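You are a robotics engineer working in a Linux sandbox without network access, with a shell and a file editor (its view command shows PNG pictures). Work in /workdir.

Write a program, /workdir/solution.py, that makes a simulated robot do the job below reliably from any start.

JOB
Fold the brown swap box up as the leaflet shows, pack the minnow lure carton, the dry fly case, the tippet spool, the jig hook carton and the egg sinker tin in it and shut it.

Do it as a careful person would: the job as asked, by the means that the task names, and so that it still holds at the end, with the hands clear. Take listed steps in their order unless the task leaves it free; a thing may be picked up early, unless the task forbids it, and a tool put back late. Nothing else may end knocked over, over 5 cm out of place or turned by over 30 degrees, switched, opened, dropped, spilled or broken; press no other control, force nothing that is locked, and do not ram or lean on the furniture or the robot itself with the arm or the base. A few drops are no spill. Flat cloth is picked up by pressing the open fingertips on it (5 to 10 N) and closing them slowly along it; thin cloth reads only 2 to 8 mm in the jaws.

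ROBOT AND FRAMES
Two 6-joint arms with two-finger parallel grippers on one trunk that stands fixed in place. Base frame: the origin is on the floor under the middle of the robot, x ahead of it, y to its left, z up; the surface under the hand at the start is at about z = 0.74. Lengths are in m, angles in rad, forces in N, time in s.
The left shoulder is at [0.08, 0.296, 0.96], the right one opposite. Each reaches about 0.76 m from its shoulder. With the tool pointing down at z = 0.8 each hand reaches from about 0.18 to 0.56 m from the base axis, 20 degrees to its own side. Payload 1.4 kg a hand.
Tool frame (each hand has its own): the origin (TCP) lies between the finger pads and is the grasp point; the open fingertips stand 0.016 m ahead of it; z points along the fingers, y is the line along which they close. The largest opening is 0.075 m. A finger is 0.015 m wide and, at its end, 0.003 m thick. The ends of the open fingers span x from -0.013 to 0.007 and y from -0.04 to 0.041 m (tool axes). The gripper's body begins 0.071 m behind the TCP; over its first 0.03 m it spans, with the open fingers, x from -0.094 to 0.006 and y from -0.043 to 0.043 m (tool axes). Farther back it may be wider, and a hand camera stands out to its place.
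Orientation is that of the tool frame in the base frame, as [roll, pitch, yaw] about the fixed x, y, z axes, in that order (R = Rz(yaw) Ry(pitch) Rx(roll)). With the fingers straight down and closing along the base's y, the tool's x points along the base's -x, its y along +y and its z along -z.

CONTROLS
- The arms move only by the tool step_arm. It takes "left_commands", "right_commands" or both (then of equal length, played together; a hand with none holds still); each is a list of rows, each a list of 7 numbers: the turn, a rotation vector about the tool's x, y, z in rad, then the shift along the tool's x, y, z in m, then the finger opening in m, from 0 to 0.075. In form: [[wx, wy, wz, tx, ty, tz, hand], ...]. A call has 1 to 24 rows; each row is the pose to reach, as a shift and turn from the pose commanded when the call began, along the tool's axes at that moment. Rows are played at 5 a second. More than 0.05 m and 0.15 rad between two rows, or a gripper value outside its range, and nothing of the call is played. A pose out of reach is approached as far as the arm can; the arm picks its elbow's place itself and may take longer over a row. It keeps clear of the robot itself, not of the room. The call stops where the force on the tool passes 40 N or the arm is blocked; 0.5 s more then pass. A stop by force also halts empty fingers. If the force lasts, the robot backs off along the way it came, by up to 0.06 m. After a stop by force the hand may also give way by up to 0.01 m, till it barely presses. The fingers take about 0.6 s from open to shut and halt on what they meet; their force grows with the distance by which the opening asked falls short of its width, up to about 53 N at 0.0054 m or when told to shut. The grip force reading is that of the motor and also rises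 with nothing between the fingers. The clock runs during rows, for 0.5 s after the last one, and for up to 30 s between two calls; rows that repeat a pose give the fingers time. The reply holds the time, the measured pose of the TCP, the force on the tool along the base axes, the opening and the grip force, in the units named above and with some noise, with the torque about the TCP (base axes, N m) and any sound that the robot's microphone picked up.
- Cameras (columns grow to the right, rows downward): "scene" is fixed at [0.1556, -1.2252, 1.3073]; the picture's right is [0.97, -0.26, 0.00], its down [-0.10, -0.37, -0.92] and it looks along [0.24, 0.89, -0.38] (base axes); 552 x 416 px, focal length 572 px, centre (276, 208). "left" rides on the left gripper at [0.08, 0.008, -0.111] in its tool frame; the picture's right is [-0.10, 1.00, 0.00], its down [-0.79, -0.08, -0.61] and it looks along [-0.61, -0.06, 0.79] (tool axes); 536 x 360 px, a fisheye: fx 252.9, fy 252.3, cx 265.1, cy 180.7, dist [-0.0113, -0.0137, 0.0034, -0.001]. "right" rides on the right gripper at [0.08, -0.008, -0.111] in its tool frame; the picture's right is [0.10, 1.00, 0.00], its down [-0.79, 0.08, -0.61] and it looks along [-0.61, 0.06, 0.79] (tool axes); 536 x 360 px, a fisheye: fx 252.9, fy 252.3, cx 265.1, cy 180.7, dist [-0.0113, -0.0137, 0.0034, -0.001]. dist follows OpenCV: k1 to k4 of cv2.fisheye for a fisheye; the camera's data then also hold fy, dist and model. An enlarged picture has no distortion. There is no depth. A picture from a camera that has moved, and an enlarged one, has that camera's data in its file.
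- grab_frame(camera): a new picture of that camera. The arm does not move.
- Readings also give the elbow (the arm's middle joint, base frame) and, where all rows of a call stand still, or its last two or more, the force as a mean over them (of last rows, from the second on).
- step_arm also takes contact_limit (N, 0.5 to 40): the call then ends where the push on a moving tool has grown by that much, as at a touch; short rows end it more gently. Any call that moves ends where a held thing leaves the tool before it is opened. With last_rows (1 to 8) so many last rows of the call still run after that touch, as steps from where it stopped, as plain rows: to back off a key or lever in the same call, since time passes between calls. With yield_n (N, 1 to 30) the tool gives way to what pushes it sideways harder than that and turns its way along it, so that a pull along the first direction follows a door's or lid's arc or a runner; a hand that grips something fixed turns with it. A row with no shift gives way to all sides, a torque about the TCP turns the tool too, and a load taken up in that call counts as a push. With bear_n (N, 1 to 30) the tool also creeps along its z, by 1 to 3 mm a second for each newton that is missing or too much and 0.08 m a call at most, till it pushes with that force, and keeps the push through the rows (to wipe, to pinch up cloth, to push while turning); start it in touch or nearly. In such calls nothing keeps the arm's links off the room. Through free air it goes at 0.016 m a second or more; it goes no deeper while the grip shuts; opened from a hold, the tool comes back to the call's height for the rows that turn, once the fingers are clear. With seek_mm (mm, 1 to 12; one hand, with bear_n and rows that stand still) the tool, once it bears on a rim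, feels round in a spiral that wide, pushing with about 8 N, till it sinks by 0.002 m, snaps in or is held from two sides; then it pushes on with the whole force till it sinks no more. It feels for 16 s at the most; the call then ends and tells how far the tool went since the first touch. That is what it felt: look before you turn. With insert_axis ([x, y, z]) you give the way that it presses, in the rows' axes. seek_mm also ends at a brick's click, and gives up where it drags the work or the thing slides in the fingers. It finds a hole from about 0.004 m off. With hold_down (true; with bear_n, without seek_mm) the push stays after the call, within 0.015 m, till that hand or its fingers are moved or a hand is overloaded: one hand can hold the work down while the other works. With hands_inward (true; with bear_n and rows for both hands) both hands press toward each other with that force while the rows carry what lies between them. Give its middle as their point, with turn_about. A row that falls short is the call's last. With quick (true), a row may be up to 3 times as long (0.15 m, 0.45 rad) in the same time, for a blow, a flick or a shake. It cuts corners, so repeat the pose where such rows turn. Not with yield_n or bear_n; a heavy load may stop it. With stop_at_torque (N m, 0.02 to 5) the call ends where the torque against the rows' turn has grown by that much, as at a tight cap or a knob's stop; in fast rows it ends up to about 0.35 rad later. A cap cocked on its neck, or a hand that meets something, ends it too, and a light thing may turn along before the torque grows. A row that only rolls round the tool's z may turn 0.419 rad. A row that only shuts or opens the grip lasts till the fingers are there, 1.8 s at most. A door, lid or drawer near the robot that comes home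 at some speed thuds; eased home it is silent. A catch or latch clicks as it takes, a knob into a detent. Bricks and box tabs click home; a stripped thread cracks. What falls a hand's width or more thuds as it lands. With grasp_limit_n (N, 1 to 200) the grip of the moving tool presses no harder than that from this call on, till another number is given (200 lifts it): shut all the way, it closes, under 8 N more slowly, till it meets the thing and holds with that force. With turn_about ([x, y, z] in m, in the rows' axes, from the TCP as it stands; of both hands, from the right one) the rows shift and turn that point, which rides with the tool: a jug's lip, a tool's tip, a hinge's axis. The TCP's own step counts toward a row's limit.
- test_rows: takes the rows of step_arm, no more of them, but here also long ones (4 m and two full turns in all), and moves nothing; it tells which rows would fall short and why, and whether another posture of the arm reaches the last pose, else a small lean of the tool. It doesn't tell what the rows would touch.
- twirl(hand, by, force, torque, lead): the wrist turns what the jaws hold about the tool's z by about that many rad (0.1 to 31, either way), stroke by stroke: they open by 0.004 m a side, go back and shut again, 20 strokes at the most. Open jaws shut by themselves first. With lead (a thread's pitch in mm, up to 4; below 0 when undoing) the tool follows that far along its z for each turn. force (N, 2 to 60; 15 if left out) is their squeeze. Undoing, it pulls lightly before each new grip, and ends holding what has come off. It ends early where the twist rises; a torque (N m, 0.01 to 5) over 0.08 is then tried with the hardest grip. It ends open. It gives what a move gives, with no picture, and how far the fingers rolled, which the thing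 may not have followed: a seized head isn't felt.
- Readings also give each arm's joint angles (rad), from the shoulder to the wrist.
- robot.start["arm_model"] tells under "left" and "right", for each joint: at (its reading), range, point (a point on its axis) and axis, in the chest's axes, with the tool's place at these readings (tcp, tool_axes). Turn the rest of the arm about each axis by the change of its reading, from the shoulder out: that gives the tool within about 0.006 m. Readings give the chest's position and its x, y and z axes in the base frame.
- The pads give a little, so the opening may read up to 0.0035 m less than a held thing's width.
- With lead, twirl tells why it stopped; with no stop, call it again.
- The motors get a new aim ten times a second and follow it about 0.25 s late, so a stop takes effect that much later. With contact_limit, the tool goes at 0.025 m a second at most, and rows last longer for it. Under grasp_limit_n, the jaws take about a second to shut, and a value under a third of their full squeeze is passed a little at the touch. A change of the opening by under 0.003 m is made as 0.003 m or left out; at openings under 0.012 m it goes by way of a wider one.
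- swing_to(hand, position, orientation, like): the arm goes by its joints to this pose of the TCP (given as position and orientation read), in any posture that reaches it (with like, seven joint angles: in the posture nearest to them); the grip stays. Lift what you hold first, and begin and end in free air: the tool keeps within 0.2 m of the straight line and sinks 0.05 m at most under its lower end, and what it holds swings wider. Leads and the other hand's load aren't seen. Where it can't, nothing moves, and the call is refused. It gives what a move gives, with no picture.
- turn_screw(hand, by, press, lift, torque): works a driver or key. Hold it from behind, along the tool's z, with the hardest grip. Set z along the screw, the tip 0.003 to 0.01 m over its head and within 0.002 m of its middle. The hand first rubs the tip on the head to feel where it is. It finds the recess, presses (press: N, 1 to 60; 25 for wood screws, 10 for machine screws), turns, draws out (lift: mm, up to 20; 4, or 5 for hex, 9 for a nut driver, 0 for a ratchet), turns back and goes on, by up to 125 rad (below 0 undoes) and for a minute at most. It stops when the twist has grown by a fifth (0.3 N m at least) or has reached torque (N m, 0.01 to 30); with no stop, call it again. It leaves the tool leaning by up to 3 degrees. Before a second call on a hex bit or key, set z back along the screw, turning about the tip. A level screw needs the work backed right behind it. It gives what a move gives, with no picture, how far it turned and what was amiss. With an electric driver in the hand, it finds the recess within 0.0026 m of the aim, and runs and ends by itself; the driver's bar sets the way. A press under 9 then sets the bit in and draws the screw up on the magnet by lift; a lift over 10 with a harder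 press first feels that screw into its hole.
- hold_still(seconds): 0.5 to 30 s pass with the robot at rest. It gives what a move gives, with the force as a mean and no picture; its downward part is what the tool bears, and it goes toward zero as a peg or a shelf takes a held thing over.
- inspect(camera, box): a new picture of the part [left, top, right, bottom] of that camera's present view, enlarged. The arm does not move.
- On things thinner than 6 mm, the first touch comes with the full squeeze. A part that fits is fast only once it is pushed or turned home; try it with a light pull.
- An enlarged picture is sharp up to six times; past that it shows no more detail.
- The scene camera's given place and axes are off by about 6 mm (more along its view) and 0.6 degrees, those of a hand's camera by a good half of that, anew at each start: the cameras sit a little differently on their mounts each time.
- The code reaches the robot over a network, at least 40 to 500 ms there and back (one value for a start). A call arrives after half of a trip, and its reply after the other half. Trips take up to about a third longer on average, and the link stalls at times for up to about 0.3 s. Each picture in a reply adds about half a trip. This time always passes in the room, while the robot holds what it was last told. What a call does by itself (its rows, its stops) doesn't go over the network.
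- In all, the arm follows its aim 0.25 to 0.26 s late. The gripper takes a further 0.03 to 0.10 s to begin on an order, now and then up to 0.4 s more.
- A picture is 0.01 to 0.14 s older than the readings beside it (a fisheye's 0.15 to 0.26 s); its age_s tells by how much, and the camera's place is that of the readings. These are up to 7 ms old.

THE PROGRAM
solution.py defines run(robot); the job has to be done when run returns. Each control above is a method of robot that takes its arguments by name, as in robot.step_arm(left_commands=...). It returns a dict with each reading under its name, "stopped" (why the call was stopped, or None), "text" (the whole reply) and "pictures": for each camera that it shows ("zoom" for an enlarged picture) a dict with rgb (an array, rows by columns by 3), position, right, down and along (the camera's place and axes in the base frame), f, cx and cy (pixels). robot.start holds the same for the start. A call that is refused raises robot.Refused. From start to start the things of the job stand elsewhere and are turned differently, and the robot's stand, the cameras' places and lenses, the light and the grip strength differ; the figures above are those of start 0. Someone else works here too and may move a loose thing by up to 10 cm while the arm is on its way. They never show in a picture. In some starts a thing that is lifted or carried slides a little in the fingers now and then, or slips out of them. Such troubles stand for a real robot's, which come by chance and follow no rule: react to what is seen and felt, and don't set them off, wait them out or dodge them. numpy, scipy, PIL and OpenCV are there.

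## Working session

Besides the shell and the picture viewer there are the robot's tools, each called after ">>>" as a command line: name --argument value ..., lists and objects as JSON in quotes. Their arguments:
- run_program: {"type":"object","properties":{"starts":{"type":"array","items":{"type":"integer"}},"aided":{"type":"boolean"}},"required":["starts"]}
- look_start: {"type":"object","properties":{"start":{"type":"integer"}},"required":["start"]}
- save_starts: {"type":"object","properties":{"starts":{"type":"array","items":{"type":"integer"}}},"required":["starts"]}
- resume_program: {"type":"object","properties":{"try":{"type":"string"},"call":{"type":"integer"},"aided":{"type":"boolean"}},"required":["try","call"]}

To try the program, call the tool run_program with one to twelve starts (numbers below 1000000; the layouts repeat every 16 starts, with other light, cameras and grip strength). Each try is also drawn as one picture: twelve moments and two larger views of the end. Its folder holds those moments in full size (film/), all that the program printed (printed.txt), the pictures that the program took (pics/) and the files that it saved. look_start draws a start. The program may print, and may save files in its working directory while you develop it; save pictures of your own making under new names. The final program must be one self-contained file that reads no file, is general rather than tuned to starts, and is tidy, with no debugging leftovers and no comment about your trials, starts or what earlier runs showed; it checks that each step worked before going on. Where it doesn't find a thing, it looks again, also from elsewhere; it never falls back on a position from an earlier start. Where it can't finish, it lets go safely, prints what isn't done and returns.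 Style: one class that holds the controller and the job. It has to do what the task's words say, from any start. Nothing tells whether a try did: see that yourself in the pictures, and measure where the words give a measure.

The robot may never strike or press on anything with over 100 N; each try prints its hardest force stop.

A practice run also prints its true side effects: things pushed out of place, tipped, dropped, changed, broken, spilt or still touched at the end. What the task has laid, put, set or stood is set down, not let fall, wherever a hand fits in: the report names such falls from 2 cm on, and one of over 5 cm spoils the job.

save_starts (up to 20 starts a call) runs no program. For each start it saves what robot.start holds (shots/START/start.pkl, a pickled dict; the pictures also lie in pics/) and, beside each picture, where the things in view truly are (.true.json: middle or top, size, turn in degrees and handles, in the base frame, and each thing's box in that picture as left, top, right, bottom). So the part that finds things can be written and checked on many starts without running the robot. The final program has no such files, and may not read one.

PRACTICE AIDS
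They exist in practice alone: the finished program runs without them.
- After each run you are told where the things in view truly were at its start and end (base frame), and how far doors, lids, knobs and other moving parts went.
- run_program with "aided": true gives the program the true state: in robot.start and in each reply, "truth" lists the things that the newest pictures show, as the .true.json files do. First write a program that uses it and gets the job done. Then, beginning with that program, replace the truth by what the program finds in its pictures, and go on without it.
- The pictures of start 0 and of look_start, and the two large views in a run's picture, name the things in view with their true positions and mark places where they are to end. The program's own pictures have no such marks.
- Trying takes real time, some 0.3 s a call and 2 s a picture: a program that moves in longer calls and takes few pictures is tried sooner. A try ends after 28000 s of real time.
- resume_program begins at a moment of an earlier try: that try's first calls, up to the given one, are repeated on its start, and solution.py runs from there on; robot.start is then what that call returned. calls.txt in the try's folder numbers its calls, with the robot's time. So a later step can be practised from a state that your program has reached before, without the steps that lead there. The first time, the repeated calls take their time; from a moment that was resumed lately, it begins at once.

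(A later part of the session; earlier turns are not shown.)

```bash
cd /workdir && ls && wc -l src/*.py dev/*.py && cat src/a_geo.py
```

```text
dev
dry.py
e1.py
e2.py
e3.py
exp
geo.py
last.sh
log.txt
mk.py
mk.sh
model.py
mont.py
ms.sh
pics
rob.py
runs
shots
solution.py
src
start0
t1.py
t10.py
t2.py
t3.py
t4.py
t5.py
t6.py
t7.py
t8.py
t9.py
v
viz.py
  290 src/a_geo.py
  461 src/b_core.py
  216 src/c_fold.py
   65 src/d_lid.py
   58 dev/common.py
   94 dev/harness.py
 1184 total
"""Fold a flat mailer blank into a box, pack five goods into it and shut it."""
import math
from types import SimpleNamespace

import cv2
import numpy as np
from scipy import ndimage
from scipy.spatial.transform import Rotation

HANDS = ("left", "right")
JOINTS = [0, 1, 3, 4, 5, 6]
TABLE = 0.74
CARD = 0.003
TIP = 0.016
OPEN = 0.075
DOWN = np.diag([-1.0, 1.0, -1.0])
UP = np.array([0.0, 0.0, 1.0])
STIFFNESS = np.array([80.0, 80.0, 80.0, 10.0, 10.0, 10.0])


def vec(*v):
    return np.array(v, float)


def unit(v):
    return v / (np.linalg.norm(v, axis=-1, keepdims=True) + 1e-12)


def rot(v):
    return cv2.Rodrigues(np.asarray(v, float))[0]


def unrot(R):
    return Rotation.from_matrix(R).as_rotvec()


def rx(deg):
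    return rot((math.radians(deg), 0, 0))


def ry(deg):
    return rot((0, math.radians(deg), 0))


def rz(deg):
    return rot((0, 0, math.radians(deg)))


def sin(deg):
    return math.sin(math.radians(deg))


def cos(deg):
    return math.cos(math.radians(deg))


def pose(p=None, R=None, gap=None, force=(0, 0, 0), finger=0, at=(0, 0, 0)):
    """A place for the middle between the fingertips, or for one of them, and the force to push with there."""
    return SimpleNamespace(p=p, R=R, gap=gap, force=np.asarray(force, float), finger=finger, at=np.asarray(at, float))


def axes(z, y):
    """Tool axes with the fingers along z, closing as nearly along y as they can."""
    z = unit(np.asarray(z, float))
    y = unit(y - z * (z @ y))
    return np.c_[np.cross(y, z), y, z]


def lean(heading, tilt, roll=0):
    """Tool axes: fingers down, rolled about the vertical, then tipped so that they point toward a heading."""
    return rz(heading) @ ry(-tilt) @ rz(roll - heading) @ DOWN


def squared(M):
    """The rotation nearest to a matrix of rounded axes."""
    u, _, vt = np.linalg.svd(np.asarray(M, float))
    return u @ vt


def project(pic, Q):
    """Pixels of points that are given in the camera's own axes."""
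    f, fy = pic["f"], pic.get("fy", pic["f"])
    if pic.get("model") == "fisheye":
        r = np.hypot(Q[..., 0], Q[..., 1]) + 1e-12
        th = np.arctan2(r, Q[..., 2])
        k, t2 = pic["dist"], np.minimum(th, 1.5) ** 2
        s = th * (1 + t2 * (k[0] + t2 * (k[1] + t2 * (k[2] + t2 * k[3])))) / r
    else:
        s = 1 / np.maximum(Q[..., 2], 1e-4)
    return np.stack([pic["cx"] + f * Q[..., 0] * s, pic["cy"] + fy * Q[..., 1] * s], -1)


def sample(image, uv):
    """Bilinear values of a float image at an n x m x 2 array of pixels."""
    uv = uv.astype(np.float32)
    return cv2.remap(image, uv[..., 0], uv[..., 1], cv2.INTER_LINEAR, borderMode=cv2.BORDER_REPLICATE)


def blank_panels():
    """The blank lying flat, in the box frame: +y is the front wall, -y the lid, N and F the near and far side."""
    panels = {}

    def add(name, parent, pivot, axis, outline):
        panels[name] = SimpleNamespace(parent=parent, pivot=vec(*pivot, 1.5) / 1000, axis=vec(*axis),
                                       outline=np.array(outline, float) / 1000)

    def both(*half):
        return list(half) + [(-x, y) for x, y in half[::-1]]

    add("base", None, (0, 0), (1, 0, 0), both((101.5, -81.5), (101.5, -79), (101.5, 78), (101.5, 81.5)))
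    add("front", "base", (0, 81.5), (1, 0, 0), both((101.5, 81.5), (102.5, 88), (102.5, 124.3), (98.7, 124.3)))
    add("top", "front", (0, 124.3), (1, 0, 0), both((98.7, 124.3), (98.7, 131.2)))
    add("inner", "top", (0, 131.2), (1, 0, 0),
        both((98.7, 131.2), (95.8, 173), (73, 173), (71, 176), (41, 176), (39, 173)))
    add("back", "base", (0, -81.5), (-1, 0, 0), both((97.3, -125), (101.5, -125), (101.5, -81.5)))
    add("lid", "back", (0, -125), (-1, 0, 0),
        both((91.8, -278.5), (97.3, -278.5), (97.3, -270), (97.3, -130), (97.3, -125)))
    add("flap", "lid", (0, -278.5), (-1, 0, 0), both((80.7, -311.6), (91.8, -278.5)))
    for s, k in ((1, "F"), (-1, "N")):
        def own(*points):
            return [(s * x, y) for x, y in points][::s]

        add("side" + k, "base", (s * 101.5, 0), (0, -s, 0),
            own((101.5, -79), (104.8, -79), (142.6, -79), (144.5, -79), (144.5, 78), (142.6, 78), (104.8, 78),
                (101.5, 78)))
        add("fear" + k, "side" + k, (s * 124, 78), (1, 0, 0),
            own((104.8, 78), (142.6, 78), (142.6, 114.7), (132.5, 134.7), (104.8, 134.7)))
        add("bear" + k, "side" + k, (s * 124, -79), (-1, 0, 0),
            own((104.8, -128.3), (132.5, -128.3), (142.6, -108.3), (142.6, -79), (104.8, -79)))
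        add("wing" + k, "lid", (s * 97.3, -200), (0, -s, 0),
            own((97.3, -270), (132, -257), (132, -168.5), (125, -154.5), (117.3, -143.5), (108.7, -134.2),
                (97.3, -130)))
    return panels


PANELS = blank_panels()
NAMES = list(PANELS)


def panel_frames(angles):
    """Turn and shift of each panel from flat to folded, for crease angles (rad) in the order of NAMES."""
    frames = {"base": (np.eye(3), np.zeros(3))}
    for name, angle in zip(NAMES[1:], angles[1:]):
        panel = PANELS[name]
        R, t = frames[panel.parent]
        r = rot(panel.axis * angle)
        frames[name] = (R @ r, t + R @ (panel.pivot - r @ panel.pivot))
    return frames


def rim_samples():
    """Points along every panel's outline, with the outward direction, the panel, and the crease there (0: cut edge)."""
    edges = {tuple(np.r_[a, b].round(4)): i for i, panel in enumerate(PANELS.values())
             for a, b in zip(panel.outline, np.roll(panel.outline, -1, 0))}
    rows = []
    for (x0, y0, x1, y1), i in edges.items():
        length, twin = math.hypot(x1 - x0, y1 - y0), edges.get((x1, y1, x0, y0))
        if length > 0.008:
            for t in np.linspace(0.003, length - 0.003, max(2, int(length / 0.005))) / length:
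                rows.append(([x0 + (x1 - x0) * t, y0 + (y1 - y0) * t, CARD / 2], [(y1 - y0) / length, (x0 - x1) / length, 0],
                             i, 0 if twin is None else max(i, twin)))
    return SimpleNamespace(**dict(zip(("point", "outward", "panel", "crease"), map(np.array, zip(*rows)))))


def panel_map():
    """The number of the panel at each half millimetre of the flat blank."""
    labels = np.full((800, 1400), -1, np.int16)
    for i, panel in enumerate(PANELS.values()):
        cv2.fillPoly(labels, [np.round(panel.outline[:, ::-1] * 2000 + (700, 400)).astype(np.int32)], i)
    return labels


def ancestry():
    """Which creases move which panel."""
    table = np.zeros((len(NAMES), len(NAMES)))
    for i, name in enumerate(NAMES[1:], 1):
        table[i] = table[NAMES.index(PANELS[name].parent)]
        table[i, i] = 1
    return table


RIM, PANEL_MAP, ANCESTRY = rim_samples(), panel_map(), ancestry()


def cast(turns, shifts, eye, targets):
    """How far along the rays to some targets (1 at the target) each panel is met first; infinite where it isn't."""
    start = np.einsum("pji,pj->pi", turns, eye - shifts)[:, None]
    way = (targets - eye) @ turns
    first = np.full(way.shape[:2], np.inf)
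    for level in (0.0002, CARD / 2, CARD - 0.0002):
        t = (level - start[..., 2]) / np.where(np.abs(way[..., 2]) < 1e-9, 1e-9, way[..., 2])
        cell = np.clip((start[..., :2] + t[..., None] * way[..., :2]) * 2000 + (400.5, 700.5), 0, (799, 1399)).astype(int)
        met = (PANEL_MAP[cell[..., 0], cell[..., 1]] == np.arange(len(turns))[:, None]) & (t > 0)
        first = np.where(met, np.minimum(first, t), first)
    return first


def finger_parts(gap):
    """Convex pieces of the gripper in the tool frame, as corner points."""
    cuts = [(0.016, -0.006, 0.0025), (-0.012, -0.03, 0.0074), (-0.033, -0.05, 0.016), (-0.052, -0.08, 0.024),
            (-0.068, -0.094, 0.024)]
    parts = [np.array([[x, s * (gap / 2 + y), z] for z, x0, t in pair for x in (x0, 0.006) for y in (0, t)])
             for s in (1, -1) for pair in zip(cuts, cuts[1:])]
    return parts + [np.array([[x, y, z] for x in (-0.094, 0.008) for y in (-0.043, 0.043) for z in (-0.064, -0.1)])]


def fingertip(depth):
    """Corners of the end of the shut fingers, from the middle of their tips back to a depth, in tool axes."""
    thick = 0.003 + 0.17 * depth
    return np.array([[x, s * y, z] for x, y, z in ((.006, .003, 0), (-.006, .003, 0), (.006, thick, -depth),
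                                                   (-.006 - .8 * depth, thick, -depth)) for s in (1, -1)])


def finger_outline(gap):
    """Points, tangents and outward directions of the open fingers' silhouette as the hand camera sees it."""
    rows = []
    for s in (1, -1):
        for z in (13, 10, 6, 2, -2, -6, -10, -16, -22, -28, -34, -40):
            slope = 0.178 if z > -12 else 0.418
            rows.append(([6, s * (gap * 500 + 7.4 - slope * (z + 12)), z], [0, -s * slope, 1], [0, s, 0]))
        for z, inset in ((14, .49), (10, .45), (6, .38), (2, .34), (-3, .51), (-8, .74), (-14, 1.08), (-20, 1.56)):
            x = np.interp(z, [-33, -13, 16], [-50, -30, -6])
            rows.append(([x, s * (gap * 500 + inset), z], [0.85, 0, 1], [0, -s, 0]))
        rows += [([5, s * (gap * 500 + 1), 15.75], [0, 1, 0], [0, 0, 1])] * 3
    return [np.array(part, float) / 1000 for part in zip(*rows)]


def arm_balls(arm, q, gap):
    """Centres and radii of balls that cover the gripper, the wrist and the forearm."""
    p, R, points, _ = forward(arm, q)
    half = gap / 2
    hand = [(x, s * (half + y), z, r) for s in (1, -1) for x, y, z, r in (
        (0, .002, .012, .006), (-.008, .003, -.004, .013), (-.002, .007, -.03, .011), (-.028, .007, -.03, .016),
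        (-.008, .011, -.052, .016), (-.04, .011, -.052, .016), (-.07, .011, -.058, .016))]
    hand += [(x, y, -.083, .023) for x in (-.075, -.044, -.01) for y in (-.028, 0, .028)]
    hand += [(-.044, 0, z, .036) for z in (-.125, -.16, -.195)] + [(.01, 0, -.125, .02), (.05, 0, -.13, .02), (.09, 0, -.125, .03)]
    hand = np.array(hand)
    links = [points[i] + (points[i + 1] - points[i]) * t for i, n in ((2, 6), (3, 2), (4, 1)) for t in np.arange(1, n + 1) / n]
    return np.r_[p + hand[:, :3] @ R.T, links], np.r_[hand[:, 3], [0.042] * len(links)]


def camera_mount(hand):
    s = 1 if hand == "left" else -1
    z, x = vec(-0.6088, -0.0598 * s, 0.791), vec(-0.0976 * s, 0.9952, 0)
    return vec(0.081, 0.0083 * s, -0.1107), squared(np.c_[x, np.cross(z, x), z])


def forward(arm, q):
    """TCP, tool axes, and a point and the axis of each joint."""
    R, t, points, axes = np.eye(3), np.zeros(3), np.empty((6, 3)), np.empty((6, 3))
    for i in range(6):
        points[i], axes[i] = R @ arm.points[i] + t, R @ arm.axes[i]
        R = R @ rot(arm.axes[i] * (q[i] - arm.at[i]))
        t = points[i] - R @ arm.points[i]
    return R @ arm.tcp + t, R @ arm.tool, points, axes


def inverse(arm, p, R, q):
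    """Joint angles near q for a pose, and by how much they miss it."""
    for _ in range(60):
        here, turn, points, axes = forward(arm, q)
        miss = np.r_[p - here, 0.2 * cv2.Rodrigues(R @ turn.T)[0].ravel()]
        if np.linalg.norm(miss) < 2e-5:
            break
        J = np.r_[np.cross(axes, here - points).T, 0.2 * axes.T]
        dq = np.linalg.solve(J.T @ J + 2e-5 * np.eye(6), J.T @ miss)
        step = np.clip(q + dq * min(1, 0.4 / (np.abs(dq).max() + 1e-9)), arm.low, arm.high) - q
        q = q + step
        if np.abs(step).max() < 1e-6:
            break
    return q, float(np.linalg.norm(miss))


def error_terms(arm, q, slack):
    """How the true joint angles depend on the unknown offsets, sag and backlash of an arm."""
    p, R, points, axes = forward(arm, q)
    masses = vec(1.1, 0.7, 0.45, 0.4, 0.65)
    centres = np.array([(points[1] + points[2]) / 2, (points[2] + points[3]) / 2, points[4], points[5],
                        p + R @ vec(-0.04, 0, -0.1)])
    load = vec(0, *(9.81 * np.cross(UP, axes[j]) @ (masses[j - 1:] @ (centres[j - 1:] - points[j]))
                    for j in range(1, 5)), 0)
    return np.c_[np.eye(6), np.diag(load)[:, 1:5], np.diag(np.tanh(load / 0.1))[:, 3:5], np.diag(slack)]


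# Layout of the estimated state: the box's shift and turn, its creases, the scene camera, and for each arm
# its joint errors, the shift of its foot and the turn and shift of its camera.
BOX, FOLDS, SCENE = slice(0, 6), slice(6, 21), slice(21, 27)
ARM = {hand: SimpleNamespace(joints=slice(i, i + 18), foot=slice(i + 18, i + 21), mount=slice(i + 21, i + 27))
       for hand, i in zip(HANDS, (27, 54))}
STATES = 81
```

```bash
cd /workdir && cat src/b_core.py
```

```text
class Failed(Exception):
    """A step of the job could not be done."""


class BoxPacker:
    """Estimates the arms' errors and the state of the box from pictures, and does the job."""

    def __init__(self, robot):
        self.robot = robot
        self.arms = {}
        chest = vec(*robot.start["chest position"])
        for hand in HANDS:
            model = robot.start["arm_model"][hand]
            limits = np.array(model["range"])[JOINTS]
            self.arms[hand] = SimpleNamespace(
                at=np.array(model["at"])[JOINTS], low=limits[:, 0] + 0.04, high=limits[:, 1] - 0.04,
                points=np.array(model["point"])[JOINTS] + chest, axes=unit(np.array(model["axis"])[JOINTS]),
                tcp=np.array(model["tcp"]) + chest, tool=squared(np.array(model["tool_axes"]).T),
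                drag=vec(0.004, 0.013, 0.009, 0.009, 0.010, 0.007), way=np.zeros(6), grip=OPEN, wrench=np.zeros(6))
        self.take_readings(robot.start)
        for hand, arm in self.arms.items():
            arm.sent = arm.read
            arm.q_sent = arm.q.copy()
            arm.q_aim = arm.q.copy()
        self.x = np.zeros(STATES)
        spread = np.zeros(STATES)
        spread[BOX] = 0.02, 0.02, 0.002, 1e-4, 1e-4, 0.05
        spread[FOLDS] = 1e-4
        spread[SCENE] = 0.012, 0.012, 0.012, 0.008, 0.008, 0.008
        for part in ARM.values():
            spread[part.joints] = np.radians([1, 1.8, 1.8, 1.8, 1.5, 1.5, .15, .2, .4, .4, .3, .3, .2, .1, .1, .1, .1, .1])
            spread[part.foot] = 0.002
            spread[part.mount] = 0.005, 0.005, 0.005, 0.0035, 0.0035, 0.0035
        self.P = np.diag(spread ** 2)
        self.x[2] = TABLE

    # ------------------------------------------------------------------ readings and frames

    def take_readings(self, reply):
        for hand, arm in self.arms.items():
            arm.read = (vec(*reply[hand + "_position"]), Rotation.from_euler("xyz", reply[hand + "_orientation"]).as_matrix())
            arm.q = np.array(reply[hand + "_joint angles"])[JOINTS]
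            arm.gap = reply[hand + "_finger_gap"]
            arm.force = vec(*reply[hand + "_ft_force"])

    def true_joints(self, hand, q, slack):
        return q + error_terms(self.arms[hand], q, slack) @ self.x[ARM[hand].joints]

    def slack(self, hand):
        arm = self.arms[hand]
        return np.tanh((arm.q_sent - arm.q) / 0.003)

    def tool(self, hand, q=None):
        """Where the middle between the fingertips truly is, and the tool's axes."""
        arm = self.arms[hand]
        p, R, _, _ = forward(arm, self.true_joints(hand, arm.q if q is None else q, self.slack(hand)))
        return p + self.x[ARM[hand].foot] + TIP * R[:, 2], R

    def finger(self, hand, finger):
        """Where the inner edge of one fingertip truly is."""
        p, R = self.tool(hand)
        return p + finger * self.arms[hand].gap / 2 * R[:, 1]

    def box_frame(self):
        return self.x[0:3].copy(), rot(self.x[3:6])

    def world(self, point, R=None):
        """A point, or a pose, of the box frame in the base frame."""
        origin, turn = self.box_frame()
        p = origin + np.asarray(point, float) @ turn.T
        return p if R is None else (p, turn @ R)

    def local(self, point):
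        origin, turn = self.box_frame()
        return (np.asarray(point, float) - origin) @ turn

    def angle(self, name):
        return math.degrees(self.x[FOLDS][NAMES.index(name)])

    def expect(self, name, degrees, spread):
        """Replace what is known about a crease."""
        i = FOLDS.start + NAMES.index(name)
        self.x[i] = math.radians(degrees)
        self.P[i, :] = self.P[:, i] = 0
        self.P[i, i] = math.radians(spread) ** 2

    def loosen(self, shift, degrees):
        """Allow for the box having slid."""
        self.P[[0, 1, 5], [0, 1, 5]] += vec(shift, shift, math.radians(degrees)) ** 2

    # ------------------------------------------------------------------ motion

    def solve(self, hand, tip, R, seed):
        """The joint readings at which the fingertips truly are at a pose, and by how much they miss it."""
        arm = self.arms[hand]
        error = self.true_joints(hand, seed, np.zeros(6)) - seed
        p = tip - TIP * R[:, 2] - self.x[ARM[hand].foot]
        q, miss = inverse(arm, p, R, seed + error)
        if np.abs(q - error - seed).max() > 0.05:
            error = self.true_joints(hand, q - error, np.zeros(6)) - (q - error)
        return np.clip(q - error, arm.low, arm.high), miss

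    def aimed(self, hand):
        """Where the middle between the fingertips was last sent, and the tool's axes."""
        arm = self.arms[hand]
        p, R, _, _ = forward(arm, self.true_joints(hand, arm.q_aim, np.zeros(6)))
        return p + self.x[ARM[hand].foot] + TIP * R[:, 2], R

    def line(self, hand, poses, step):
        """Rows (joint angles, opening, joint torques) along straight lines through poses."""
        arm = self.arms[hand]
        q, grip, wrench = arm.q_aim, arm.grip, arm.wrench
        p0, R0 = self.aimed(hand)
        rows = []
        for pose in poses:
            R, gap = R0 if pose.R is None else pose.R, grip if pose.gap is None else pose.gap
            lever = R @ (pose.at + vec(0, pose.finger * gap / 2, 0))
            p = p0 if pose.p is None else pose.p - lever
            push = np.r_[pose.force, np.cross(lever, pose.force)]
            turn = unrot(R0.T @ R)
            n = max(1, math.ceil(max(np.linalg.norm(p - p0) / step, np.linalg.norm(turn) / min(0.09, 12 * step),
                                     np.linalg.norm((push - wrench)[:3]) / 4) - 0.01))
            for t in np.arange(1, n + 1) / n:
                tip = p0 + (p - p0) * t
                q, miss = self.solve(hand, tip, R0 @ rot(turn * t), q)
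                if miss > 0.004:
                    raise Failed("the %s hand does not reach %s" % (hand, np.round(p, 3)))
                _, _, points, axes = forward(arm, q)
                torques = np.c_[np.cross(axes, tip - points), axes] @ (wrench + (push - wrench) * t)
                rows.append((q, grip + (gap - grip) * t, torques))
            p0, R0, grip, wrench = p, R, gap, push
        arm.planned = wrench
        return rows

    def play(self, plans, **options):
        """Run rows, leading each joint by its friction and by the torque asked of it. Tells whether they all ran."""
        leads = {}
        for hand, rows in plans.items():
            arm, leads[hand] = self.arms[hand], []
            last = arm.q_aim if arm.wrench.any() else arm.q
            for q, grip, torques in rows:
                moving = np.abs(q - last) > 0.0015
                arm.way = np.where(moving, np.sign(q - last), arm.way)
                last = np.where(moving, q, last)
                lash = self.x[ARM[hand].joints][12:] * arm.way
                leads[hand].append((q - lash + arm.way * arm.drag + torques / STIFFNESS, grip))
            arm.q_aim, arm.wrench = rows[-1][0], arm.planned
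        return self.send(leads, **options)

    def send(self, plans, **options):
        """Send rows of commanded joint angles as they are."""
        poses = {hand: [(*self.arms[hand].sent, self.arms[hand].q_sent, self.arms[hand].grip)] for hand in plans}
        for i in range(max(map(len, plans.values()))):
            steps, parts = {}, 1
            for hand, rows in plans.items():
                (p0, R0, q0, _), (q, grip) = poses[hand][-1], rows[min(i, len(rows) - 1)]
                p, R = forward(self.arms[hand], q)[:2]
                parts = max(parts, math.ceil(max(np.linalg.norm(p - p0) / 0.045, np.linalg.norm(unrot(R0.T @ R)) / 0.13)))
                steps[hand] = q0, q, grip
            for hand, (q0, q1, grip) in steps.items():
                poses[hand] += [(*forward(self.arms[hand], q)[:2], q, grip) for q in np.linspace(q0, q1, parts + 1)[1:]]
        poses = {hand: rows[1:] for hand, rows in poses.items()}
        count = max(map(len, poses.values()))
        for first in range(0, count, 24):
            commands = {}
            for hand, rows in poses.items():
                p0, R0 = self.arms[hand].sent
                commands[hand + "_commands"] = [
                    [*map(float, unrot(R0.T @ R)), *map(float, (p - p0) @ R0), float(np.clip(grip, 0, OPEN))]
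                    for p, R, _, grip in rows[first:first + 24]]
            reply = self.robot.step_arm(**commands, **options)
            self.take_readings(reply)
            self.note(reply)
            for hand, rows in poses.items():
                arm = self.arms[hand]
                p, R, arm.q_sent, arm.grip = rows[first:first + 24][-1]
                arm.sent = (p, R)
                if reply["stopped"]:
                    arm.sent, arm.q_sent, arm.q_aim, arm.wrench = arm.read, arm.q.copy(), arm.q.copy(), np.zeros(6)
            if reply["stopped"]:
                return False
        return True

    def note(self, reply):
        pass

    def move(self, hand, *poses, step=0.025, **options):
        return self.play({hand: self.line(hand, poses, step)}, **options)

    def miss(self, hand):
        """How far the fingertips are from where they were sent."""
        return self.tool(hand)[0] - self.aimed(hand)[0]

    def settle(self, hand, within=0.001):
        """In free air, trim the command joint by joint till the hand is where it was sent."""
        arm = self.arms[hand]
        for attempt in range(5):
            lead = arm.q_sent - arm.q
            if attempt == 0:
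                trailing = lead * arm.way > 0.3 * arm.drag
                arm.drag = np.where(trailing, 0.8 * arm.drag + 0.2 * np.minimum(np.abs(lead), 2 * arm.drag), arm.drag)
            if np.linalg.norm(self.miss(hand)) < within:
                break
            short = arm.q_aim - self.x[ARM[hand].joints][12:] * self.slack(hand) - arm.q
            onward = short * lead > 0
            trim = np.where(onward, arm.q_sent + short, arm.q + short + np.sign(short) * 0.85 * arm.drag)
            off = np.abs(short) > 0.0012
            arm.way = np.where(off, np.sign(short), arm.way)
            self.send({hand: [(np.where(off, trim, arm.q_sent), arm.grip)]})

    def reach(self, hand, *poses, step=0.025, within=0.001):
        self.move(hand, *poses, step=step)
        self.settle(hand, within)

    def follow(self, hand, poses, limit=18, guided=np.zeros(3)):
        """Push through poses one by one, adding the force that the fingertips' lag shows to be missing,
        except in a direction in which the work guides them."""
        arm, extra = self.arms[hand], np.zeros(3)
        for target in poses:
            force = target.force + extra
            force *= min(1, limit / (np.linalg.norm(force) + 1e-9))
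            self.move(hand, pose(target.p, target.R, target.gap, force, target.finger, target.at), step=0.005)
            _, _, points, joints = forward(arm, arm.q)
            J = np.cross(joints, self.tool(hand)[0] - points).T
            free = np.eye(3) - np.outer(guided, guided)
            give = free @ (J / STIFFNESS) @ J.T @ free + 5e-4 * np.eye(3)
            extra = free @ (force - target.force) - 0.7 * np.linalg.solve(give, free @ self.miss(hand))
            self.trace(hand, force)

    def trace(self, hand, force):
        pass

    # ------------------------------------------------------------------ pictures

    def shoot(self, hand):
        arm = self.arms[hand]
        self.send({hand: [(arm.q_sent, arm.grip)]})
        return self.view(hand, self.robot.grab_frame(camera=hand)["pictures"][hand])

    def view(self, camera, pic):
        """A picture with all that is needed to place its camera."""
        view = SimpleNamespace(camera=camera, pic=pic, rgb=pic["rgb"].astype(np.float32), wobble=np.zeros(6))
        view.hidden = np.zeros(pic["rgb"].shape[:2], np.uint8)
        balls = [arm_balls(arm, self.true_joints(hand, arm.q, np.zeros(6)), arm.gap)
                 for hand, arm in self.arms.items() if hand != camera]
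        view.balls, view.radii = (np.concatenate(part) for part in zip(*balls))
        if camera in HANDS:
            arm = self.arms[camera]
            view.q, view.gap, view.terms = arm.q, arm.gap, error_terms(arm, arm.q, self.slack(camera))
            p, R = self.mount(camera)
            for part in finger_parts(arm.gap):
                dense = (part[:, None, None] + (part[None, :, None] - part[:, None, None]) * vec(0, .33, .66)[:, None]).reshape(-1, 3)
                cv2.fillConvexPoly(view.hidden, cv2.convexHull(project(pic, (dense - p) @ R).astype(np.int32)), 1)
            margin = 9 if self.P[ARM[camera].mount, ARM[camera].mount][4, 4] < 0.001 ** 2 else 25
            view.hidden = cv2.dilate(view.hidden, np.ones((margin, margin), np.uint8))
            rows, columns = np.indices(view.hidden.shape)
            view.hidden[np.hypot(columns - pic["cx"], rows - pic["cy"]) > 250] = 1
        view.hidden[:3], view.hidden[-3:], view.hidden[:, :3], view.hidden[:, -3:] = 1, 1, 1, 1
        return view

    def mount(self, hand):
        p, R = camera_mount(hand)
        error = self.x[ARM[hand].mount]
        return p + error[3:], rot(error[:3]) @ R

    def camera(self, view):
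        """Place and axes of a picture's camera, and how its turn and shift depend on the state and the wobble."""
        J = np.zeros((6, STATES + 6))
        if view.camera == "scene":
            pic = view.pic
            J[:, SCENE] = np.eye(6)
            axes = squared(np.c_[pic["right"], pic["down"], pic["along"]])
            return vec(*pic["position"]) + self.x[SCENE][3:], rot(self.x[SCENE][:3]) @ axes, J
        part = ARM[view.camera]
        p, R, points, axes = forward(self.arms[view.camera], view.q + view.terms @ self.x[part.joints])
        offset, turn = self.mount(view.camera)
        eye = p + R @ offset
        J[:, part.joints] = np.r_[axes.T, np.cross(axes, eye - points).T] @ view.terms
        J[3:, part.foot] = np.eye(3)
        J[:, part.mount] = np.kron(np.eye(2), R)
        J[:, STATES:] = np.eye(6)
        return eye + self.x[part.foot] + view.wobble[3:], rot(view.wobble[:3]) @ R @ turn, J

    def unhidden(self, view, uv):
        height, width = view.hidden.shape
        return view.hidden[np.clip(uv[..., 1], 0, height - 1).astype(int), np.clip(uv[..., 0], 0, width - 1).astype(int)] == 0

    def normals(self, pic, Q, tangent, outward):
        """Pixels of edge points, the edges' outward normals there, and the pixels gained along them per metre."""
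        uv = project(pic, Q)
        slopes = np.stack([(project(pic, Q + 1e-5 * e) - uv) / 1e-5 for e in np.eye(3)], -1)
        along = unit(np.einsum("nij,nj->ni", slopes, tangent))
        n = np.c_[along[:, 1], -along[:, 0]]
        gain = np.einsum("ni,nij->nj", n, slopes)
        side = np.where((gain * outward).sum(1) < 0, -1.0, 1.0)[:, None]
        return uv, n * side, gain * side

    def steepest(self, image, uv, n, reach, blur):
        """Where an image falls most steeply along normals, and how steeply."""
        d = np.arange(-math.ceil(reach) - 3, math.ceil(reach) + 3.01, 0.5)
        fall = -2 * ndimage.gaussian_filter1d(sample(image, uv[:, None] + n[:, None] * d[:, None]), 2 * blur, axis=1, order=1)
        k = np.where(np.abs(d) <= reach + 0.25, fall, -1e9).argmax(1)
        a, b, c = (fall[np.arange(len(k)), k + i] for i in (-1, 0, 1))
        peak = (b >= a) & (b >= c)
        return d[k] + 0.25 * np.clip((a - c) / np.minimum(a - 2 * b + c, -1e-9), -1, 1), np.where(peak, b, 0)

    def fit(self, view, measure, schedule):
        """Update the state from one picture; measure(view, reach) gives Jacobian, residuals and their spread."""
        prior = np.r_[self.x, np.zeros(6)]
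        information = np.zeros((STATES + 6,) * 2)
        information[:STATES, :STATES] = np.linalg.inv(self.P)
        information[STATES:, STATES:] = np.diag(1 / vec(.002, .002, .002, .0005, .0005, .0005) ** 2)
        for reach in schedule:
            J, r, spread = measure(view, reach)
            state, step = np.r_[self.x, view.wobble], np.zeros(STATES + 6)
            for _ in range(6):
                w = 1 / (spread ** 2 + (r - J @ step) ** 2 * (spread / max(0.5, reach / 4)) ** 2)
                H = information + J.T @ (J * w[:, None])
                step = np.linalg.solve(H, J.T @ (w * r) + information @ (prior - state))
            self.x, view.wobble = (state + step)[:STATES], (state + step)[STATES:]
        self.P = np.linalg.inv(H)[:STATES, :STATES]
        return r - J @ step

    def finger_edges(self, view, reach):
        p, R = self.mount(view.camera)
        points, tangents, outward = finger_outline(view.gap)
        uv, n, gain = self.normals(view.pic, (points - p) @ R, tangents @ R, outward @ R)
        offset, strength = self.steepest(-view.rgb[..., 0], uv, n, reach, max(0.75, reach / 8))
        J = np.zeros((len(uv), STATES + 6))
        gain = gain @ R.T
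        J[:, ARM[view.camera].mount] = np.c_[np.cross(gain, points - p), -gain]
        good = strength > 12 / max(1, reach / 6)
        return J[good], offset[good], np.full(good.sum(), 1.0)

    def placed_panels(self):
        """Turn and shift of every panel from the flat blank to the base frame."""
        origin, turn = self.box_frame()
        frames = panel_frames(self.x[FOLDS]).values()
        return np.array([turn @ R for R, _ in frames]), np.array([origin + turn @ t for _, t in frames])

    def in_sight(self, view, eye, points):
        """Which points the arms don't hide."""
        way = points - eye
        far = np.linalg.norm(way, axis=1)
        along = (way / far[:, None]) @ (view.balls - eye).T
        aside = ((view.balls - eye) ** 2).sum(1) - along ** 2
        return ~((aside < (view.radii + 0.004) ** 2) & (along > 0) & (along < far[:, None] + view.radii)).any(1)

    def edge_profiles(self, view, reach, panels=None):
        """For the edges of the faces that a camera sees: how much each place across them looks like that edge."""
        eye, axes, twist = self.camera(view)
        turns, shifts = self.placed_panels()
        bend = self.x[FOLDS][RIM.crease]
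        pick = (RIM.crease == 0) | (np.abs(bend) > 0.7)
        if panels is not None:
            pick &= panels[RIM.panel]
        panel, cut, bend = RIM.panel[pick], RIM.crease[pick] == 0, bend[pick]
        middle = np.einsum("nij,nj->ni", turns[panel], RIM.point[pick]) + shifts[panel]
        outward = np.einsum("nij,nj->ni", turns[panel], RIM.outward[pick])
        facing = (unit(eye - middle) * turns[panel, :, 2]).sum(1)
        normal = turns[panel, :, 2] * np.sign(facing)[:, None]
        mitre = -CARD / 2 * np.tan(bend / 2) * np.where(facing > 0, 1, -0.4)
        points = middle + CARD / 2 * normal + mitre[:, None] * outward
        uv, n, gain = self.normals(view.pic, (points - eye) @ axes, np.cross(outward, normal) @ axes, outward @ axes)
        keep = (np.abs(facing) > 0.12) & self.unhidden(view, uv) & self.in_sight(view, eye, points)
        keep[keep] = cast(turns, shifts, eye, (points - 0.002 * outward)[keep]).min(0) > 0.995
        panel, cut, points, outward, normal, uv, n, gain = (a[keep] for a in (panel, cut, points, outward, normal, uv, n, gain))
        gain = gain @ axes.T
        width = np.where(cut, -CARD * (gain * normal).sum(1), 0)
        behind = cast(turns, shifts, eye, points + 0.006 * outward - CARD * normal * (width > 0)[:, None]).min(0)
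        on_table = cut & np.isinf(behind) & (points[:, 2] < self.x[2] + 0.007) & (normal[:, 2] > 0.9)
        margin = 4 + math.ceil(max(width.max(initial=0), 0))
        d = np.arange(-math.ceil(reach) - 4, math.ceil(reach) + margin + 0.01, 0.5)
        side = np.c_[n[:, 1], -n[:, 0]] * np.clip(0.002 * np.linalg.norm(gain, axis=1), 1, 4)[:, None]
        colour = sum(sample(view.rgb, (uv + k * side)[:, None] + n[:, None] * d[:, None]) for k in (-1, -.5, 0, .5, 1)) / 5 \
            if len(uv) else np.zeros((0, len(d), 3))
        slope = 2 * ndimage.gaussian_filter1d(colour, 2 * max(0.65, reach / 8), axis=1, order=1)
        fall, steep = -slope[..., 0], np.linalg.norm(slope, axis=2) / 1.6
        inside = np.roll(colour, 4, 1)
        brown = np.clip(((inside[..., 0] - inside[..., 1:].max(2)) / (inside.sum(2) + 30) + 0.02) / 0.03, 0.1, 1)
        later = np.minimum(np.arange(len(d)) + np.round(2 * np.maximum(width, 0)).astype(int)[:, None], len(d) - 1)
        second = np.where(np.isinf(behind)[:, None], 0.4 * np.take_along_axis(steep, later, 1), -np.take_along_axis(fall, later, 1))
        score = brown * np.where(on_table[:, None], fall, np.where(width[:, None] > 1.2, fall + second, steep))
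        J = np.c_[np.cross(gain, points - eye), -gain] @ twist
        J[:, BOX] = np.c_[gain, np.cross(points - self.x[:3], gain)]
        pivots = np.einsum("pij,pj->pi", turns, [p.pivot for p in PANELS.values()]) + shifts
        hinges = np.einsum("pij,pj->pi", turns, [p.axis for p in PANELS.values()])
        J[:, FOLDS] = ANCESTRY[panel] * np.einsum("npi,ni->np", np.cross(hinges, points[:, None] - pivots), gain)
        spread = np.where(on_table, 0.8, np.hypot(1.2, 0.0012 * np.linalg.norm(gain, axis=1)) * np.where(cut, 1, 1.5))
        use = ~(cut & (np.abs(behind - 1) < 0.04) & (normal[:, 2] > 0.9) & (points[:, 2] < self.x[2] + 0.007))
        return SimpleNamespace(d=d, score=np.where(np.abs(d) <= reach + 0.75, score, 0)[use], J=J[use], spread=spread[use],
                               uv=uv[use], n=n[use], panel=panel[use])

    def box_edges(self, view, reach):
        edges = view.edges = self.edge_profiles(view, reach)
        k = np.where(np.abs(edges.d) <= reach + 0.25, edges.score, -1e9).argmax(1)
        a, b, c = (edges.score[np.arange(len(k)), k + i] for i in (-1, 0, 1))
        offset = edges.d[k] + 0.25 * np.clip((a - c) / np.minimum(a - 2 * b + c, -1e-9), -1, 1)
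        view.good = good = (b >= a) & (b >= c) & (b > 5 / max(1, reach / 6))
        return edges.J[good], offset[good], edges.spread[good]

    def top_view(self, view, xs, ys, z):
        """A picture laid onto a level plane, and which of it is seen."""
        eye, axes, _ = self.camera(view)
        grid = np.stack([*np.meshgrid(xs, ys, indexing="ij"), np.full((len(xs), len(ys)), z)], -1)
        uv = project(view.pic, (grid - eye) @ axes)
        return sample(view.rgb, uv), self.unhidden(view, uv)

    def find_blank(self, views):
        """Rough place of the flat blank: where its shape best covers card colour and leaves other colours around."""
        cell = 0.005
        xs, ys = np.arange(-0.1, 1.1, cell), np.arange(-1.0, 0.8, cell)
        evidence = np.zeros((len(xs), len(ys)), np.float32)
        for view in views:
            top, seen = self.top_view(view, xs, ys, TABLE + CARD)
            red, green, blue = np.moveaxis(top, 2, 0)
            warm = np.clip((red - blue) / (top.sum(2) + 30), -0.1, 0.1) + 2 * np.clip((red - green) / (top.sum(2) + 30), -0.1, 0)
            warm += 0.05 * np.log(red + 20)
            evidence += seen * np.clip((warm - np.median(warm[seen])) / 0.08, -1.5, 1)
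        best = (-np.inf,)
        for yaw in range(-30, 31, 3):
            shape = np.zeros((141, 141), np.uint8)
            for panel in PANELS.values():
                cv2.fillPoly(shape, [np.round((panel.outline @ rz(yaw)[:2, :2].T)[:, ::-1] / cell + 70).astype(np.int32)], 1)
            rim = cv2.dilate(shape, np.ones((9, 9), np.uint8)) - shape
            inside = shape - 0.7 * cv2.erode(shape, np.ones((11, 11), np.uint8))
            score = cv2.matchTemplate(evidence, (inside / inside.sum() - rim / rim.sum()).astype(np.float32), cv2.TM_CCORR)
            i, j = np.unravel_index(score.argmax(), score.shape)
            best = max(best, (score[i, j], xs[i + 70], ys[j + 70], yaw))
        self.x[[0, 1, 5]] = best[1], best[2], math.radians(best[3])
        return best[0]

    def scan(self, view, name):
        """Turn a crease whose angle is in doubt to where its panels' edges agree best with a picture."""
        i = NAMES.index(name)
        k = FOLDS.start + i
        expected, spread, best = self.x[k], math.sqrt(self.P[k, k]), (0.0, self.x[k])
        for self.x[k] in expected + np.arange(-2.5 * spread, 2.5 * spread, 0.04):
            edges = self.edge_profiles(view, 3, ANCESTRY[:, i] > 0)
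            match = np.clip(edges.score.max(1, initial=0) / 12, 0, 1).sum() - 0.35 * len(edges.uv)
            best = max(best, (match - ((self.x[k] - expected) / spread) ** 2, self.x[k]))
        self.x[k] = best[1]

    def fit_box(self, view, least=0.5):
        """Fit the box in a picture; keep the result only if enough of its edges agree. Tells their share."""
        x, P = self.x.copy(), self.P.copy()
        for name, variance in zip(NAMES, np.diag(P)[FOLDS]):
            if variance > math.radians(4) ** 2:
                self.scan(view, name)
        J = self.edge_profiles(view, 1).J[:, :STATES]
        share = 0.0
        if len(J) >= 30:
            J[:, FOLDS] = 0
            doubt = np.sqrt(np.einsum("ni,ij,nj->n", J, P, J)).mean()
            residuals = self.fit(view, self.box_edges, [r for r in (24, 14, 8) if r < 4 * doubt + 5] + [4, 2.5, 2.5])
            share = (np.abs(residuals) < view.edges.spread[view.good]).sum() / max(len(view.good), 1)
        if share < least:
            self.x, self.P = x, P
        return share
```

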